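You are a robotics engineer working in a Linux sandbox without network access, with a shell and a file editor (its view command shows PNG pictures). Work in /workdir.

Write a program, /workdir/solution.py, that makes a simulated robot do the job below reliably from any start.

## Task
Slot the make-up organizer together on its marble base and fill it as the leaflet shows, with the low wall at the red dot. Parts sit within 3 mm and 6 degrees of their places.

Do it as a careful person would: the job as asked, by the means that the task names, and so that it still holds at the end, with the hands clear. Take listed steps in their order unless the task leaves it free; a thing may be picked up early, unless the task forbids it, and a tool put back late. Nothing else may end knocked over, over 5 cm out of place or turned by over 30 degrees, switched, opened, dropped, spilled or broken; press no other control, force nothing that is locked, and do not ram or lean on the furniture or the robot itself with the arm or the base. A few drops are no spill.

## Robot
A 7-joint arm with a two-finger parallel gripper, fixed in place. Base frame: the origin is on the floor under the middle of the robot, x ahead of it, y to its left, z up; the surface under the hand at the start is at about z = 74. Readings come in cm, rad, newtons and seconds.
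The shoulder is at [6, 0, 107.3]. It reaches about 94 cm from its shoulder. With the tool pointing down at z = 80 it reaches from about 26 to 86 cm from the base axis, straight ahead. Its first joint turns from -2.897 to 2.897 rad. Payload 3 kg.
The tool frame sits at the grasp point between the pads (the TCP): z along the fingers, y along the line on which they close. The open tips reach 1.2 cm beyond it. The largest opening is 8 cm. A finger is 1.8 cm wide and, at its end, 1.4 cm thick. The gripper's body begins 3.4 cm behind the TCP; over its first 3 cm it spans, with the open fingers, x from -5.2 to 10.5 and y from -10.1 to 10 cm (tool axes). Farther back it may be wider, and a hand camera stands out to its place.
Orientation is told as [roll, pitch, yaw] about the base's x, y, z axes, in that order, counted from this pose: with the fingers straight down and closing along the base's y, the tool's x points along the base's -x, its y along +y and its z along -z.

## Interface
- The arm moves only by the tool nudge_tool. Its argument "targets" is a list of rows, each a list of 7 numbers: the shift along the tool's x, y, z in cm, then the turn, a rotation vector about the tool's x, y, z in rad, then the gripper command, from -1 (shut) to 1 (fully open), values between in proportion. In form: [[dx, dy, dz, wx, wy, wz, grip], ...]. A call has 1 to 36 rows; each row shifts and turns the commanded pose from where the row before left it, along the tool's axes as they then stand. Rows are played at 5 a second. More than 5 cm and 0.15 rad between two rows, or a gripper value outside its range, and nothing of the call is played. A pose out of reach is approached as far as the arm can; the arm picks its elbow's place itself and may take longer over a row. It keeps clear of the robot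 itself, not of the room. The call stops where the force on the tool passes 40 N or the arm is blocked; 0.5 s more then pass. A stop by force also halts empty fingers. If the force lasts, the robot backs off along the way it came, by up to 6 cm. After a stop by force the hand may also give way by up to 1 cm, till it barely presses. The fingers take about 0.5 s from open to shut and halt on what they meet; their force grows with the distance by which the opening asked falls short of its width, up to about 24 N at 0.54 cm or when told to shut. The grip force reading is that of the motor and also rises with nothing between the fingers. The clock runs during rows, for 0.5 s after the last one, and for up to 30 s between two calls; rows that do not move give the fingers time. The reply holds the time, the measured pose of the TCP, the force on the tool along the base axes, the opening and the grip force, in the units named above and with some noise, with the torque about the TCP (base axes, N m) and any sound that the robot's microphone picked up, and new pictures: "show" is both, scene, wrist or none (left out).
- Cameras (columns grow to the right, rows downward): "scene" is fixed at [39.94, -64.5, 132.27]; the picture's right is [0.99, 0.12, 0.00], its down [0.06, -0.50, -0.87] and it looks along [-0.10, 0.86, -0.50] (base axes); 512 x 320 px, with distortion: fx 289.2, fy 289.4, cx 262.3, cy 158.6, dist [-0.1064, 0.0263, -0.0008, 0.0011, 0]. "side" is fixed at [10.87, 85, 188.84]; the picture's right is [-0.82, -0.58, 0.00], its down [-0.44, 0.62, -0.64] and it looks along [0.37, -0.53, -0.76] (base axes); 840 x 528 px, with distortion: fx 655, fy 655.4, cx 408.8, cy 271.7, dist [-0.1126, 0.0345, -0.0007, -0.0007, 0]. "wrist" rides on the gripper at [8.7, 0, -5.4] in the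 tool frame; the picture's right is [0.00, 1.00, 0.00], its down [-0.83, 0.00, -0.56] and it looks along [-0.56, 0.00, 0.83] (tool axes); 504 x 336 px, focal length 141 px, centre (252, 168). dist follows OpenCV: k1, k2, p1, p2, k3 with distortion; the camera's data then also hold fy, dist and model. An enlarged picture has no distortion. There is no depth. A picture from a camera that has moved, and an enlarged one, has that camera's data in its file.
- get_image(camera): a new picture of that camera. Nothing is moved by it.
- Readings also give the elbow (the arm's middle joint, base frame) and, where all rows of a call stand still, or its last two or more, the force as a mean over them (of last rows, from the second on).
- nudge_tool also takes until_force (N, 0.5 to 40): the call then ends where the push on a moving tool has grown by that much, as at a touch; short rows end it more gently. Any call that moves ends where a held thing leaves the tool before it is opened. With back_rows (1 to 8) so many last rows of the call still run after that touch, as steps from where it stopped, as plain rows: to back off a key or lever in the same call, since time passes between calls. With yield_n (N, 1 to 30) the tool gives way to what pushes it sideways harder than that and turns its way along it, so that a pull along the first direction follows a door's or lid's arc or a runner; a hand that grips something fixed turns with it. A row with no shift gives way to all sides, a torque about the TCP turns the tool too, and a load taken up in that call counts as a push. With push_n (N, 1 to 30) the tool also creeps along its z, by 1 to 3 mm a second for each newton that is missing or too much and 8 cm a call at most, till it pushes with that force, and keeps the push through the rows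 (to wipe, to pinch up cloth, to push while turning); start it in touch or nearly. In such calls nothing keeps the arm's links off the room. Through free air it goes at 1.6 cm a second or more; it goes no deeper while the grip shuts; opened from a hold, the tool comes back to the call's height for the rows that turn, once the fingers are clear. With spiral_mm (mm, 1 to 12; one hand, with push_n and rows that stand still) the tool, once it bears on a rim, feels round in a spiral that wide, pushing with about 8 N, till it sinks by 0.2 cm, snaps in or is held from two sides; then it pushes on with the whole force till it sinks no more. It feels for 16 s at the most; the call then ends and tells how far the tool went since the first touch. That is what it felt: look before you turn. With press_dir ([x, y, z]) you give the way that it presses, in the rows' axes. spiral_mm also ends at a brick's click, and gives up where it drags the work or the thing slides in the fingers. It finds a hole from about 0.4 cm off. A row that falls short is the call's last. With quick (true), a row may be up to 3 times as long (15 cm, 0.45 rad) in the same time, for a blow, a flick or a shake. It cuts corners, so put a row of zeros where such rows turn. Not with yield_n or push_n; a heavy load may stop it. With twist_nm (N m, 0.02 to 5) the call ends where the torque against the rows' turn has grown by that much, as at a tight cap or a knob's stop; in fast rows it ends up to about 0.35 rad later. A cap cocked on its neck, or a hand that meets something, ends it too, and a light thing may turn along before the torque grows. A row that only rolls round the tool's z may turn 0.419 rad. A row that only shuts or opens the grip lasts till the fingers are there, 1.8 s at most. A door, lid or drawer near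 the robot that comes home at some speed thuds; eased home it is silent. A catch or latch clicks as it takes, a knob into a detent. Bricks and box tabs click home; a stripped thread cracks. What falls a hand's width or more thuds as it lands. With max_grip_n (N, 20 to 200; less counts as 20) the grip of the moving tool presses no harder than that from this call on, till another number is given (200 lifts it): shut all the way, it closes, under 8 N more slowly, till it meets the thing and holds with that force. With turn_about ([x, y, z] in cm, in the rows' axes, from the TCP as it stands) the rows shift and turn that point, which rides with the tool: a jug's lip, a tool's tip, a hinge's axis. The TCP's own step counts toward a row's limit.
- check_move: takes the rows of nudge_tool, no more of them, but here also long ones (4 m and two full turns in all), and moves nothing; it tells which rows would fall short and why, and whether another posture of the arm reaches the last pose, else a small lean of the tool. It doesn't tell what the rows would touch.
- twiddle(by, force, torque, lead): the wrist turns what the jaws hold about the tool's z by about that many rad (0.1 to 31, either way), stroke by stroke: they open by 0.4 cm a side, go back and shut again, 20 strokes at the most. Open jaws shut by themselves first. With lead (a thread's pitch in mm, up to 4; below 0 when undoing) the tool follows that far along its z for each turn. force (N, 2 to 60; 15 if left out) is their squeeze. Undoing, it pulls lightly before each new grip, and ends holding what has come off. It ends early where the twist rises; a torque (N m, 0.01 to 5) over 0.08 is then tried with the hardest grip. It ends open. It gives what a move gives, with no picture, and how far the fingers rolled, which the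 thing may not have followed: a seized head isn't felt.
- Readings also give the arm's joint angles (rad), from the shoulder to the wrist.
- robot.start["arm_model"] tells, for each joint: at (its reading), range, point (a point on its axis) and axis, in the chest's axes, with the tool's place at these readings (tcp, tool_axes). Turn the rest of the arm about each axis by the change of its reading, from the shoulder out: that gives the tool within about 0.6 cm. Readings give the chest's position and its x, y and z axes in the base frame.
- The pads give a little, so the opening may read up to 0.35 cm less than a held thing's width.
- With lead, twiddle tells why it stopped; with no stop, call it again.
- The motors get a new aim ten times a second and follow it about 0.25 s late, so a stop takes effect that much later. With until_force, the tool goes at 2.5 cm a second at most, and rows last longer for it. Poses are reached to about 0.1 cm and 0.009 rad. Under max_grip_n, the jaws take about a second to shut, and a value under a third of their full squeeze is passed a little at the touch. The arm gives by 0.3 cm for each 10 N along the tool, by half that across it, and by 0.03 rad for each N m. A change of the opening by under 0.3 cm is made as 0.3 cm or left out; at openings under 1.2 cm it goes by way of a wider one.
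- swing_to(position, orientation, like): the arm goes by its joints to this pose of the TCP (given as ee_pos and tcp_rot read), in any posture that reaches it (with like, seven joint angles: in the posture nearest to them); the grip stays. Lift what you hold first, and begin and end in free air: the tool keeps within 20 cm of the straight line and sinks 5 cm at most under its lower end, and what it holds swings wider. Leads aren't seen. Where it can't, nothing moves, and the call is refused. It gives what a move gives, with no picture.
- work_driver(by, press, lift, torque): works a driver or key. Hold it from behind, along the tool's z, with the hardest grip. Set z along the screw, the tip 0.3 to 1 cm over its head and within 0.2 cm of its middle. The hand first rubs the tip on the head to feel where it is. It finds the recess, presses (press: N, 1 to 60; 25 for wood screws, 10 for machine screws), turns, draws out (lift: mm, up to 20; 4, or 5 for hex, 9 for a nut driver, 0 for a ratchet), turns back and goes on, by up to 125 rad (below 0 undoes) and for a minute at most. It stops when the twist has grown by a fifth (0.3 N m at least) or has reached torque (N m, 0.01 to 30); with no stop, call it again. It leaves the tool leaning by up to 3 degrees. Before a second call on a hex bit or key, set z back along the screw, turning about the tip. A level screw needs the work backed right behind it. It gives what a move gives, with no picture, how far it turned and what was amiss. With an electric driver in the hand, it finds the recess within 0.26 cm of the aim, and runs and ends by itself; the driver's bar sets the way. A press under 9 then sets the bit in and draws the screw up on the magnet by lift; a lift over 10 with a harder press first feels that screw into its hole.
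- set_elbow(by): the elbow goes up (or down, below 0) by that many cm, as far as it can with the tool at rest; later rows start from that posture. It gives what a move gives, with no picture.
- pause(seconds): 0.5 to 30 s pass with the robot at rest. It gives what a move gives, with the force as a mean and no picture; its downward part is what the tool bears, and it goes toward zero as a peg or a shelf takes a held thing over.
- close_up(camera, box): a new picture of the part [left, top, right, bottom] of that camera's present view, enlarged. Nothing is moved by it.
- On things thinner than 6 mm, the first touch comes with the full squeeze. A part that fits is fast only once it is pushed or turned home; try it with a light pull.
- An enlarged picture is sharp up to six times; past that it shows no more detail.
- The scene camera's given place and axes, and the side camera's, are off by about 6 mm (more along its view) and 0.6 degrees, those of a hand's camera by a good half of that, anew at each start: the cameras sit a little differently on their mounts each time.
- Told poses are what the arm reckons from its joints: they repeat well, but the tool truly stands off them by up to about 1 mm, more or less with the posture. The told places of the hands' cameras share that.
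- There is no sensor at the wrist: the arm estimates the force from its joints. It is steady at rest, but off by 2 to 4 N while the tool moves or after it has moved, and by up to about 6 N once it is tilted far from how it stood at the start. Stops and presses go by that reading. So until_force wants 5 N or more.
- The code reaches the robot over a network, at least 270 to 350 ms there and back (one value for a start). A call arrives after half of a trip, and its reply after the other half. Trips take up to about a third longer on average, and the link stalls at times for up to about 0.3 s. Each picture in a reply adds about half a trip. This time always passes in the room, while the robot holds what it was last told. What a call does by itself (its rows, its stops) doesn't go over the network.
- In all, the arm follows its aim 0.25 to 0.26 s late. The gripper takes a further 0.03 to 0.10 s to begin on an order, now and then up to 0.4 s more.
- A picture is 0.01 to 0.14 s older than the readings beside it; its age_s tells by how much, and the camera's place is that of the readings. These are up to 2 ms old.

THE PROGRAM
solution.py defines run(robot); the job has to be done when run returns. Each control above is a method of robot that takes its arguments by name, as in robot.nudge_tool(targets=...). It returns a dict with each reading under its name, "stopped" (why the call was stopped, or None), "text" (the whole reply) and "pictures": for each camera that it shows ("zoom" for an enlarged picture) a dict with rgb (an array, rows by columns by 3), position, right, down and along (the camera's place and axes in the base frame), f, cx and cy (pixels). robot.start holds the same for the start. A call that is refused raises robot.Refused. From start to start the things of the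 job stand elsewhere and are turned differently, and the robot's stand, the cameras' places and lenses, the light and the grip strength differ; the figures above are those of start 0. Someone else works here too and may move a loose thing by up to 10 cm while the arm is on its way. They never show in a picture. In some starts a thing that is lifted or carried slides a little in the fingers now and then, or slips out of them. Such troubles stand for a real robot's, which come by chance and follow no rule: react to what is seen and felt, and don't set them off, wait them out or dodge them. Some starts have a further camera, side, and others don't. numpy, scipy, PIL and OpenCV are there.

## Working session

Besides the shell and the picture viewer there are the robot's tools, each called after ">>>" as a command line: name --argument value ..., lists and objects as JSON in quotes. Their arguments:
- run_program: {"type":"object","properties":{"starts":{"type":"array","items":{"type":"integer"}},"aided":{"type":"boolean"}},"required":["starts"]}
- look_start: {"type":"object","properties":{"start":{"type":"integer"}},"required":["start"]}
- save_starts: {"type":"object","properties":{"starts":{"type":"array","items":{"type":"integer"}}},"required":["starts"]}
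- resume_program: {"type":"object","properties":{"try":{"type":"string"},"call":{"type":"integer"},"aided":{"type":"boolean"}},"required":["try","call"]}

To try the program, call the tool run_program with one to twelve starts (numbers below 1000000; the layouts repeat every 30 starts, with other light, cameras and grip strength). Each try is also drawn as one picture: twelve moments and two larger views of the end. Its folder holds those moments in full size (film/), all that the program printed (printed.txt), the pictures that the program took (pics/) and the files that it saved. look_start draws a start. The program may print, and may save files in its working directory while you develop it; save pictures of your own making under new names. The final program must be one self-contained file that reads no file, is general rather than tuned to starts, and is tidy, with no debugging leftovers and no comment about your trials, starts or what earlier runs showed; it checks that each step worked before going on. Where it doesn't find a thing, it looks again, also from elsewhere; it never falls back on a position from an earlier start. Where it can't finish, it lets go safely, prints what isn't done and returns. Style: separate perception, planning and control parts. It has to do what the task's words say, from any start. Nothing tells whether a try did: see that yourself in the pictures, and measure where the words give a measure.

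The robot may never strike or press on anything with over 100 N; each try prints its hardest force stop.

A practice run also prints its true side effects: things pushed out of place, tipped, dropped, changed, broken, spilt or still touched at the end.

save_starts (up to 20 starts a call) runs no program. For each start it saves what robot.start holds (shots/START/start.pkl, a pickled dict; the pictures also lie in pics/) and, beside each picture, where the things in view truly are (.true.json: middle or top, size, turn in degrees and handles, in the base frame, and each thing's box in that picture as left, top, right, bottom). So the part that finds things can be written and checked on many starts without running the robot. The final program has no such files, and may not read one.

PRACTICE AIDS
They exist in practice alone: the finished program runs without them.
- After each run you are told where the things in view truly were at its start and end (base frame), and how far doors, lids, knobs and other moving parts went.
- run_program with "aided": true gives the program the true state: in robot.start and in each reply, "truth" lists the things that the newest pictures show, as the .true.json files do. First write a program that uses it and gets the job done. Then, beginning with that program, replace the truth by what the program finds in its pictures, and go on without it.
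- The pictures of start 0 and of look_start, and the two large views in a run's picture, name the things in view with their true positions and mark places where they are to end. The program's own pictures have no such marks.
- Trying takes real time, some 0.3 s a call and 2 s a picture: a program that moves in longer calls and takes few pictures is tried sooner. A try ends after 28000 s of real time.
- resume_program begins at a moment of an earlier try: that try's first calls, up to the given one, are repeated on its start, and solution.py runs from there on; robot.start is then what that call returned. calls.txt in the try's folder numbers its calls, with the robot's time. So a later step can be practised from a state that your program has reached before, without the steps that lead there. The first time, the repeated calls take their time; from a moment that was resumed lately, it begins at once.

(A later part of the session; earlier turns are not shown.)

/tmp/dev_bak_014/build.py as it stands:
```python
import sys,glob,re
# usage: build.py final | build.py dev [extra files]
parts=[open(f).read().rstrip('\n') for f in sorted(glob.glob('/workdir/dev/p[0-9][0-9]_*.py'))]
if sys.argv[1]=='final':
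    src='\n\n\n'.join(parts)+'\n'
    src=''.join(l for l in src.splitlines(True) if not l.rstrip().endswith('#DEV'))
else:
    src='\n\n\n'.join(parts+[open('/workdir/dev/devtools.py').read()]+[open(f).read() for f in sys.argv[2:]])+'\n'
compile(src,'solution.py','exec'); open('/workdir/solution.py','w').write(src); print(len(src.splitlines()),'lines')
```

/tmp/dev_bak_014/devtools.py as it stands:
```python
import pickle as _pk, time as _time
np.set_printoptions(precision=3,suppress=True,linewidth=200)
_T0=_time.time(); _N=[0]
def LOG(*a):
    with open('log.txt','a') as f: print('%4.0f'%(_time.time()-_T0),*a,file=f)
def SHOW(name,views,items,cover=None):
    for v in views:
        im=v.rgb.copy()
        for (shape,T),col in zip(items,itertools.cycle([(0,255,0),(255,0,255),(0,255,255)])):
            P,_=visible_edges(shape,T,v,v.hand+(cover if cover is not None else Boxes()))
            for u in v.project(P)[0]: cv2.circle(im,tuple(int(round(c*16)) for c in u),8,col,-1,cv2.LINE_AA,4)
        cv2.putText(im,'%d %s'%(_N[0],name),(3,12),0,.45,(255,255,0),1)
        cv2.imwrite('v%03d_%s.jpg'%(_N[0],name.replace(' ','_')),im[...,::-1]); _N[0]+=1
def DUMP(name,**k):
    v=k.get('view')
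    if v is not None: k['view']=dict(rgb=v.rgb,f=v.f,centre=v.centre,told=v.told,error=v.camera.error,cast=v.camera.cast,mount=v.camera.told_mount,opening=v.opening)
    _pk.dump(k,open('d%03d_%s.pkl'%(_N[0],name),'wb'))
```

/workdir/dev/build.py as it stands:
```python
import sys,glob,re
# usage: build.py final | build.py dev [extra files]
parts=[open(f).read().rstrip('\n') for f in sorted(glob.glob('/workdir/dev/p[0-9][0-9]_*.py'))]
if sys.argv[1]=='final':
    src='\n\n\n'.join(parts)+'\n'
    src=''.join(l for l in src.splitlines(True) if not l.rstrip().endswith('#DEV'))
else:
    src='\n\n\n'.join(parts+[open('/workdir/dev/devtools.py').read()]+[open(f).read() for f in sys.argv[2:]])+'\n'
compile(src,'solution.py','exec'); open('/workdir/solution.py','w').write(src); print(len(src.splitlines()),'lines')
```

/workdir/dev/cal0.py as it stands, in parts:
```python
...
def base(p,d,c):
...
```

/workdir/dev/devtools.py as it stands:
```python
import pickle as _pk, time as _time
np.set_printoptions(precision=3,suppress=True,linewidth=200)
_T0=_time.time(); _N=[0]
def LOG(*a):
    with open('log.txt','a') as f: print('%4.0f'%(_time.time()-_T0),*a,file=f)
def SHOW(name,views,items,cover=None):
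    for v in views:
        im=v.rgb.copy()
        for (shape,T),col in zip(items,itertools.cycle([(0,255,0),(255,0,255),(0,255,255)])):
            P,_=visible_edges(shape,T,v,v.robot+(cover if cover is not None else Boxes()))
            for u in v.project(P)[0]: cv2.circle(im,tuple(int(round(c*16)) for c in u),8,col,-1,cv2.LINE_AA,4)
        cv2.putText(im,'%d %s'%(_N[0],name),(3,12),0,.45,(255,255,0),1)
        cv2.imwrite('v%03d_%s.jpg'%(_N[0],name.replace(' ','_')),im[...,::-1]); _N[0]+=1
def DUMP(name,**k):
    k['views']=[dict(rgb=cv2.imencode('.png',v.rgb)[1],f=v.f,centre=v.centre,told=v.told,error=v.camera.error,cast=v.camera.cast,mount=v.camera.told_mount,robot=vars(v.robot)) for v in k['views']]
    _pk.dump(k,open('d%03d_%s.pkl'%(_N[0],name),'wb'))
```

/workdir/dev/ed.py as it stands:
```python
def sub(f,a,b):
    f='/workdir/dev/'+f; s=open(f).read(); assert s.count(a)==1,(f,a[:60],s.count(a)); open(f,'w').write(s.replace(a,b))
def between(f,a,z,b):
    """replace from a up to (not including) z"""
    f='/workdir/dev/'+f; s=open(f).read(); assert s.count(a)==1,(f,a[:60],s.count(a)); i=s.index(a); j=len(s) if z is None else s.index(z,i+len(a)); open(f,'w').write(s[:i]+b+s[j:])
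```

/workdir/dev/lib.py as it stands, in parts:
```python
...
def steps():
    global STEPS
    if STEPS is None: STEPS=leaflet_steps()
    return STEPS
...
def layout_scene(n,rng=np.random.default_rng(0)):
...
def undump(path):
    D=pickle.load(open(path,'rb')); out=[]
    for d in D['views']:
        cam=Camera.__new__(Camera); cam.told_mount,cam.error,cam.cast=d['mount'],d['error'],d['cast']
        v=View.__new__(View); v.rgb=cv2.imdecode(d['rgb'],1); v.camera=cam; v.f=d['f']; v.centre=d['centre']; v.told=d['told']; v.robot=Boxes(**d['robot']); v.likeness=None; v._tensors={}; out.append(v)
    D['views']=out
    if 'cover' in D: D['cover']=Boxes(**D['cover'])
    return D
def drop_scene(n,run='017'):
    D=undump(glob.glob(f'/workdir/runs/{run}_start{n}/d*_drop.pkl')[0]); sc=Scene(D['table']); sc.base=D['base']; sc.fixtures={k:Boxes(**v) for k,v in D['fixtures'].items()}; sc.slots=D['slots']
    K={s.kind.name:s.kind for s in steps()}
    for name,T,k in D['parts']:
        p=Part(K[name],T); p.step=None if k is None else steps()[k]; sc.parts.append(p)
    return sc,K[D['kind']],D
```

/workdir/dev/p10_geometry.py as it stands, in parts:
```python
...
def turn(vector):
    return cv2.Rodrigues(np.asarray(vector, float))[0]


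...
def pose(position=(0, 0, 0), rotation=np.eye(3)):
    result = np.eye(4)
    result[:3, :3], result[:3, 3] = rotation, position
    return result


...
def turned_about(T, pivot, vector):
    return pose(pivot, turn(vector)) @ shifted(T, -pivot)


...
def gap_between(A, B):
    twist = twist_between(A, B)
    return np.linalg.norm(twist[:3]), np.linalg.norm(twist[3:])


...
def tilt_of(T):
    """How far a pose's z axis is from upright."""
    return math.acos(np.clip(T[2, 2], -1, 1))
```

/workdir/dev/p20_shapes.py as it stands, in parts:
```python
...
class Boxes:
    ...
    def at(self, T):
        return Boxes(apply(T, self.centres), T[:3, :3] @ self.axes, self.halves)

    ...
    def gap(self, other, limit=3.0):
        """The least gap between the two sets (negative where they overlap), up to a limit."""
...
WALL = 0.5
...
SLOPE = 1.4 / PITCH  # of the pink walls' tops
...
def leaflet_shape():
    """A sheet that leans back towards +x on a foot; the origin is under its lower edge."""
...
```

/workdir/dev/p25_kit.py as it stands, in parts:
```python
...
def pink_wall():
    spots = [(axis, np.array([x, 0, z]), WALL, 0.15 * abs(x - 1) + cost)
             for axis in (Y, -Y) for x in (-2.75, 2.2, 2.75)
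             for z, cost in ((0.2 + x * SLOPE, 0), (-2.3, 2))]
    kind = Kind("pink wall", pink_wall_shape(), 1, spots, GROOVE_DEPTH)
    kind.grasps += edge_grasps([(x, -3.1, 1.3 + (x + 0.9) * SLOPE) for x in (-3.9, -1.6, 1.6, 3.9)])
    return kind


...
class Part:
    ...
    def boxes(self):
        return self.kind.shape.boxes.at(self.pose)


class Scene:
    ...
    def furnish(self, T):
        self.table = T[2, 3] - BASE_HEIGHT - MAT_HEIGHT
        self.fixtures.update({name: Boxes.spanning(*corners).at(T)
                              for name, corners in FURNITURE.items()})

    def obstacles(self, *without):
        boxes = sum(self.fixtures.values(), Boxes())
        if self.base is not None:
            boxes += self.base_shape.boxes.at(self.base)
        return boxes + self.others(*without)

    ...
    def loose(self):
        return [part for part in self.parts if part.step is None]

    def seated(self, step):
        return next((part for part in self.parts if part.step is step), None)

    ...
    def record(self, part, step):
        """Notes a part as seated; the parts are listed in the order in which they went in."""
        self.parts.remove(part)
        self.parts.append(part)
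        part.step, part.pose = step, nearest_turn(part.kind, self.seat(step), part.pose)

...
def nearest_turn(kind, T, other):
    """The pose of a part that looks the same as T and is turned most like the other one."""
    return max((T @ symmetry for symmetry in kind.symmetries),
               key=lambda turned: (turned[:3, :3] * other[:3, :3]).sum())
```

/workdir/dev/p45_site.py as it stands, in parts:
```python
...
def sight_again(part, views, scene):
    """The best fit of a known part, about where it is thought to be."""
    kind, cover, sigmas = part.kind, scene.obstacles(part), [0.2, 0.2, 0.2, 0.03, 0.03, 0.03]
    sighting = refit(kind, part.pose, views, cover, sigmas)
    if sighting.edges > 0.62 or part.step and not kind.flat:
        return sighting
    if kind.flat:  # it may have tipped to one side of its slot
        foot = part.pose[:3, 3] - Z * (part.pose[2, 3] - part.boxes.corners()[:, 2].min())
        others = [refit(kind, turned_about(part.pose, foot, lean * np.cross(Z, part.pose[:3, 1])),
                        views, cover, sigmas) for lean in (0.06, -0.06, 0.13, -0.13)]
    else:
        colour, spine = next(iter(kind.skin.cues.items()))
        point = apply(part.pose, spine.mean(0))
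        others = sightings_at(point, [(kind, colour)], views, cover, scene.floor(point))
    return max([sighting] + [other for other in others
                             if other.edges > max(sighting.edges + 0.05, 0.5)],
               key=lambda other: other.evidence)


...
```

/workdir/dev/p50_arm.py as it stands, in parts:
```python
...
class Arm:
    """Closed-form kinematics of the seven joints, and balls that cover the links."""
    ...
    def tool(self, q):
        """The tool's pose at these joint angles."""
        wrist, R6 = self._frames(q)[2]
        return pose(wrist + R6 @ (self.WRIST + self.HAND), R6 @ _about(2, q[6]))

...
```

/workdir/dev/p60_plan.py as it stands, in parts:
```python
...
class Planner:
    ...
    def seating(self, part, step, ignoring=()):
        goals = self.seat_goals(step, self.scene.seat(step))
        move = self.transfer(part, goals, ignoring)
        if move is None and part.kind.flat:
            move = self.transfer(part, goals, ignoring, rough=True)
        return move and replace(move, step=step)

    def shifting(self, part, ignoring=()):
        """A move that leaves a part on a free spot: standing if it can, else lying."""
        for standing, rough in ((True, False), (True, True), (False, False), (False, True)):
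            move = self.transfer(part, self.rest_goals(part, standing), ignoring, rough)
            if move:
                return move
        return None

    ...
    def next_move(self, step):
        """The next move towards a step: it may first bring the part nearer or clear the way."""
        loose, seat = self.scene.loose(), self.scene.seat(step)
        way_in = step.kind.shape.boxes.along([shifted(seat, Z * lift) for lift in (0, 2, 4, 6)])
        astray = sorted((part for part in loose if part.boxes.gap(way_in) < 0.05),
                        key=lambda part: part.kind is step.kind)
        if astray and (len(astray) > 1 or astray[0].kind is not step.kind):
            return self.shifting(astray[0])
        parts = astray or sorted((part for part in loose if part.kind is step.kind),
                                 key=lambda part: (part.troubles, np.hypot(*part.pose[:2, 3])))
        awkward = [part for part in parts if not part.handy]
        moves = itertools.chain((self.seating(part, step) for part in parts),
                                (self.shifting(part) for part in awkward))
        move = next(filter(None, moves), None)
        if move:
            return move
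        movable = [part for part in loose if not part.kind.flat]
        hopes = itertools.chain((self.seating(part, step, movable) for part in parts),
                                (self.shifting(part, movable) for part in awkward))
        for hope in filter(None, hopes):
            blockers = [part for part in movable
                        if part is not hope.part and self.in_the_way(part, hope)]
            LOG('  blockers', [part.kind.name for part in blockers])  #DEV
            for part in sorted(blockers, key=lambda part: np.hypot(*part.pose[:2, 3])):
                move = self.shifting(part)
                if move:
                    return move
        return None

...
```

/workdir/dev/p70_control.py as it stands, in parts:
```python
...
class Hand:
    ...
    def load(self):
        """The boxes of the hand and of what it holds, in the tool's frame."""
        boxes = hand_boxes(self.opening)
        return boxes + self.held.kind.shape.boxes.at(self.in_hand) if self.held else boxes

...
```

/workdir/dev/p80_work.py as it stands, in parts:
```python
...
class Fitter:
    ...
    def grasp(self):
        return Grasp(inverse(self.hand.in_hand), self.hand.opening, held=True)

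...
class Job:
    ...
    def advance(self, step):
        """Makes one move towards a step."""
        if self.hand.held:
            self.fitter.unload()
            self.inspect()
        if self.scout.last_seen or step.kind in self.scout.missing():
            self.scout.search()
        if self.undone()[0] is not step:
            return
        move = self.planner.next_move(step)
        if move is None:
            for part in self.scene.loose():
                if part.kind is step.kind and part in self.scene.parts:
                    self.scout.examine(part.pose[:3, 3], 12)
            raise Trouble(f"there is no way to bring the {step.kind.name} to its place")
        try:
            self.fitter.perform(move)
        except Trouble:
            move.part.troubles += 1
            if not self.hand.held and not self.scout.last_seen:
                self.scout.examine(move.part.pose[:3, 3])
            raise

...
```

```bash
cd /workdir/dev; export OMP_NUM_THREADS=1 OPENBLAS_NUM_THREADS=1; python3 - <<'E'
from ed import *
sub('p45_site.py',"""                        views, cover, sigmas) for lean in (0.06, -0.06, 0.13, -0.13)]""",
"""                        views, cover, sigmas) for lean in np.linspace(-0.175, 0.175, 8)]""")
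sub('p25_kit.py',"""    spots = [(axis, np.array([x, 0, z]), WALL, 0.15 * abs(x - 1) + cost)
             for axis in (Y, -Y) for x in (-2.75, 2.2, 2.75)
             for z, cost in ((0.2 + x * SLOPE, 0), (-2.3, 2))]
""","""    pads = [(x, 0.2 + x * SLOPE, 0) for x in (-2.75, 2.2, 2.75)]
    pads += [(x, 0.5 + x * SLOPE, 3) for x in (-5.8, -4.2, 0, 4.2, 5.8)]
    pads += [(x, -2.3, 2) for x in (-4, -2.75, -1.5, 1.5, 2.75, 4)]
    spots = [(axis, np.array([x, 0, z]), WALL, 0.15 * abs(x - 1) + cost)
             for axis in (Y, -Y) for x, z, cost in pads]
""")
between('p60_plan.py',"        if astray and (len(astray) > 1","        for hope in filter(None, hopes):",
'''        parts = astray or sorted((part for part in loose if part.kind is step.kind),
                                 key=lambda part: (part.troubles, np.hypot(*part.pose[:2, 3])))
        awkward = [part for part in parts if not part.handy]
        if len(astray) > 1 or astray and astray[0].kind is not step.kind:
            parts, awkward = [], astray

        def moves(ignoring):
            return filter(None, itertools.chain(
                (self.seating(part, step, ignoring) for part in parts),
                (self.shifting(part, ignoring) for part in awkward)))

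        move = next(moves([]), None)
        if move:
            return move
        movable = [part for part in loose if not part.kind.flat]
''')
sub('p60_plan.py',"        for hope in filter(None, hopes):","        for hope in moves(movable):")
sub('p80_work.py',"""        if move is None:
            for part""","""        if move is None:
            SCENE('noway', self)  #DEV
            for part""")
open('devtools.py','a').write('''def SCENE(name,job):
    sc=job.scene; _N[0]+=1
    _pk.dump(dict(views=[],base=sc.base,table=sc.table,fixtures={k:vars(v) for k,v in sc.fixtures.items()},slots=sc.slots,kind='tall wall',
        parts=[(p.kind.name,p.pose,job.steps.index(p.step) if p.step else None) for p in sc.parts]),open('s%03d_%s.pkl'%(_N[0],name),'wb'))
''')
sub('lib.py',"def drop_scene(n,run='017'):\n    D=undump(glob.glob(f'/workdir/runs/{run}_start{n}/d*_drop.pkl')[0]);","def drop_scene(n,run='017',pat='d*_drop.pkl',k=0):\n    D=undump(sorted(glob.glob(f'/workdir/runs/{run}_start{n}/{pat}'))[k]);")
E
sed -n '/def next_move/,/return None/p' p60_plan.py; cat ed.py
cat > t39.py <<'E'
# scenes rebuilt by hand from run 020
from lib import *
def scene(n,seated):
    sc=layout_scene(n); sc.furnish(sc.base); sc.fixtures.pop('wall'); sc.fixtures['leaflet']=leaflet_shape().boxes.at(sc.base@pose([18.6,0,-2.6]))
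    for p in sc.parts:
        if p.kind.flat: sc.slots.append((p.pose@pose(-Z*p.kind.height/2),p.kind.shape.size[0]))
    for s in steps()[:seated]:
        p=min((p for p in sc.loose() if p.kind is s.kind),key=lambda p:p.pose[0,3]); sc.record(p,s)
    return sc,Planner(Arm(pickle.load(open(f'../shots/{n}/start.pkl','rb'))),sc)
def play(sc,pl,p):
    for k in range(7):
        step=next((s for s in steps() if not sc.seated(s)))
        t0=time.time(); m=pl.next_move(step)
        if not m: print('    FAIL %.0fs'%(time.time()-t0)); break
        print('   ','*' if m.part is p else ' ',m.part.kind.name,'seat' if m.step else 'aside','edge' if m.grasp.edgewise else '','rough %.2f'%gap_between(m.part.pose,nearest_turn(m.part.kind,m.take.goal.pose,m.part.pose))[1] if m.take.goal.actual is not None else '','pad',m.grasp.tool[:3,3],'to',m.leave.goal.pose[:3,3],'%.0f'%math.degrees(tilt_of(m.leave.goal.pose)),'tilts %.0f %.0f'%tuple(180-math.degrees(tilt_of(d.tool)) for d in (m.take,m.leave)),'cost %.1f %.1f %.1f'%(m.grasp.cost,m.take.cost,m.leave.cost),'%.0fs'%(time.time()-t0),flush=True)
        m.part.pose=m.leave.goal.pose; m.part.handy=tilt_of(m.part.pose)<.1
        if m.step:
            sc.record(m.part,step)
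            if m.part is p: break
if __name__=='__main__':
    sc,pl=scene(14,6); p=[p for p in sc.loose() if p.kind.flat][0]
    for s in (1,-1):
        p.pose=pose([72.0,17.35,77.55],turn(Z*math.radians(-10))@turn(X*s*math.radians(34))); print(p.boxes.gap(sc.obstacles(p)))
        if p.boxes.gap(sc.obstacles(p))>-.6: play(sc,pl,p); break
    sc,pl=scene(3,3); p=min([p for p in sc.loose() if p.kind.flat],key=lambda p:p.pose[0,3])
    low=sc.seated(steps()[2]); low.step=None; low.pose=turned_about(low.pose,low.pose[:3,3]-1.5*Z,Y*.17)
    for yaw,s in itertools.product((-55,),(1,-1)):
        p.pose=pose([58.95,24.5,76.8],turn(Z*math.radians(yaw))@turn(X*s*math.radians(128))); print(p.boxes.gap(sc.obstacles(p)))
        if p.boxes.gap(sc.obstacles(p))>-.7: play(sc,pl,p); break
E
python3 t39.py; grep -h -A0 'sloped' /dev/null; grep -o '"name": "sloped pink wall"[^}]*' ../runs/020_start3/*.json 2>/dev/null | head -3; ls ../runs/020_start3 | grep -v -E '^(v|d)[0-9]'
```

```text
    def next_move(self, step):
        """The next move towards a step: it may first bring the part nearer or clear the way."""
        loose, seat = self.scene.loose(), self.scene.seat(step)
        way_in = step.kind.shape.boxes.along([shifted(seat, Z * lift) for lift in (0, 2, 4, 6)])
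        astray = sorted((part for part in loose if part.boxes.gap(way_in) < 0.05),
                        key=lambda part: part.kind is step.kind)
        parts = astray or sorted((part for part in loose if part.kind is step.kind),
                                 key=lambda part: (part.troubles, np.hypot(*part.pose[:2, 3])))
        awkward = [part for part in parts if not part.handy]
        if len(astray) > 1 or astray and astray[0].kind is not step.kind:
            parts, awkward = [], astray

        def moves(ignoring):
            return filter(None, itertools.chain(
                (self.seating(part, step, ignoring) for part in parts),
                (self.shifting(part, ignoring) for part in awkward)))

        move = next(moves([]), None)
        if move:
            return move
        movable = [part for part in loose if not part.kind.flat]
        for hope in moves(movable):
            blockers = [part for part in movable
                        if part is not hope.part and self.in_the_way(part, hope)]
            LOG('  blockers', [part.kind.name for part in blockers])  #DEV
            for part in sorted(blockers, key=lambda part: np.hypot(*part.pose[:2, 3])):
                move = self.shifting(part)
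                if move:
                    return move
        return None
def sub(f,a,b):
    f='/workdir/dev/'+f; s=open(f).read(); assert s.count(a)==1,(f,a[:60],s.count(a)); open(f,'w').write(s.replace(a,b))
def between(f,a,z,b):
    """replace from a up to (not including) z"""
    f='/workdir/dev/'+f; s=open(f).read(); assert s.count(a)==1,(f,a[:60],s.count(a)); i=s.index(a); j=len(s) if z is None else s.index(z,i+len(a)); open(f,'w').write(s[:i]+b+s[j:])
-0.09523179453741726
    * pink wall aside  rough 0.33 pad [5.91 0.   2.25] to [61.3 32.  78.2] 0 tilts 27 22 cost 3.7 11.5 0.3 6s
    * pink wall seat   pad [2.2  0.   1.06] to [68.6  14.25 79.7 ] 0 tilts 0 0 cost 0.2 0.0 0.0 0s
-1.8223764108971419
-1.830084929291246
calls.txt
film
film.png
log.txt
pics
printed.txt
solution.py
```

```bash
cd /workdir/dev; export OMP_NUM_THREADS=1 OPENBLAS_NUM_THREADS=1; cat > t40.py <<'E'
from t39 import *
sc,pl=scene(3,3); p=min([p for p in sc.loose() if p.kind.flat],key=lambda p:p.pose[0,3])
low=sc.seated(steps()[2]); low.step=None; low.pose=turned_about(low.pose,low.pose[:3,3]-1.5*Z,Y*.17)
C=[]
for yaw,pitch,roll in itertools.product(range(-70,-40,3),range(-30,10,3),range(-180,180,3)):
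    T=pose([58.95,24.5,76.8],turn(Z*math.radians(yaw))@turn(Y*math.radians(pitch))@turn(X*math.radians(roll)))
    if abs(math.degrees(tilt_of(T))-128)<2: C.append((p.kind.shape.boxes.at(T).gap(sc.obstacles(p)),yaw,pitch,roll,T))
C.sort(key=lambda c:-c[0]); print([c[:4] for c in C[:5]])
p.pose=C[0][4]; play(sc,pl,p)
E
python3 t40.py
```

```text
[(np.float64(-0.18583319566528322), -55, -18, 132), (np.float64(-0.2458808361339151), -55, -18, 129), (np.float64(-0.29871879581553085), -52, -18, 132), (np.float64(-0.34313453811854266), -58, -18, 132), (np.float64(-0.34869860069910863), -52, -18, 129)]
      low wall aside  rough 0.21 pad [8.38 0.   1.69] to [73.9 47.  77. ] 0 tilts 15 15 cost 1.5 4.1 0.5 19s
  blockers ['pale holder']
      pale holder aside   pad [0.  0.  2.3] to [39.36 37.36 76.7 ] 0 tilts 0 0 cost 0.0 0.0 0.3 11s
    * pink wall aside edge  pad [ 3.9   1.54 -0.29] to [ 47.7  -28.3   74.25] 90 tilts 40 14 cost 6.4 3.4 1.3 6s
      low wall seat   pad [8.38 0.   1.69] to [63.1 21.  77.7] 0 tilts 15 15 cost 1.5 0.5 1.5 2s
      pink wall seat   pad [2.2  0.   1.06] to [68.6  12.75 79.7 ] 0 tilts 0 0 cost 0.2 0.2 0.0 6s
      pink wall seat   pad [2.2  0.   1.06] to [68.6  18.25 79.7 ] 0 tilts 0 0 cost 0.2 0.2 0.0 6s
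      pink wall seat   pad [2.24 0.   1.06] to [68.6  23.75 79.7 ] 0 tilts 8 8 cost 0.2 0.2 0.1 6s
```

```bash
cd /workdir/dev; python3 build.py dev
```

```text
2663 lines
```

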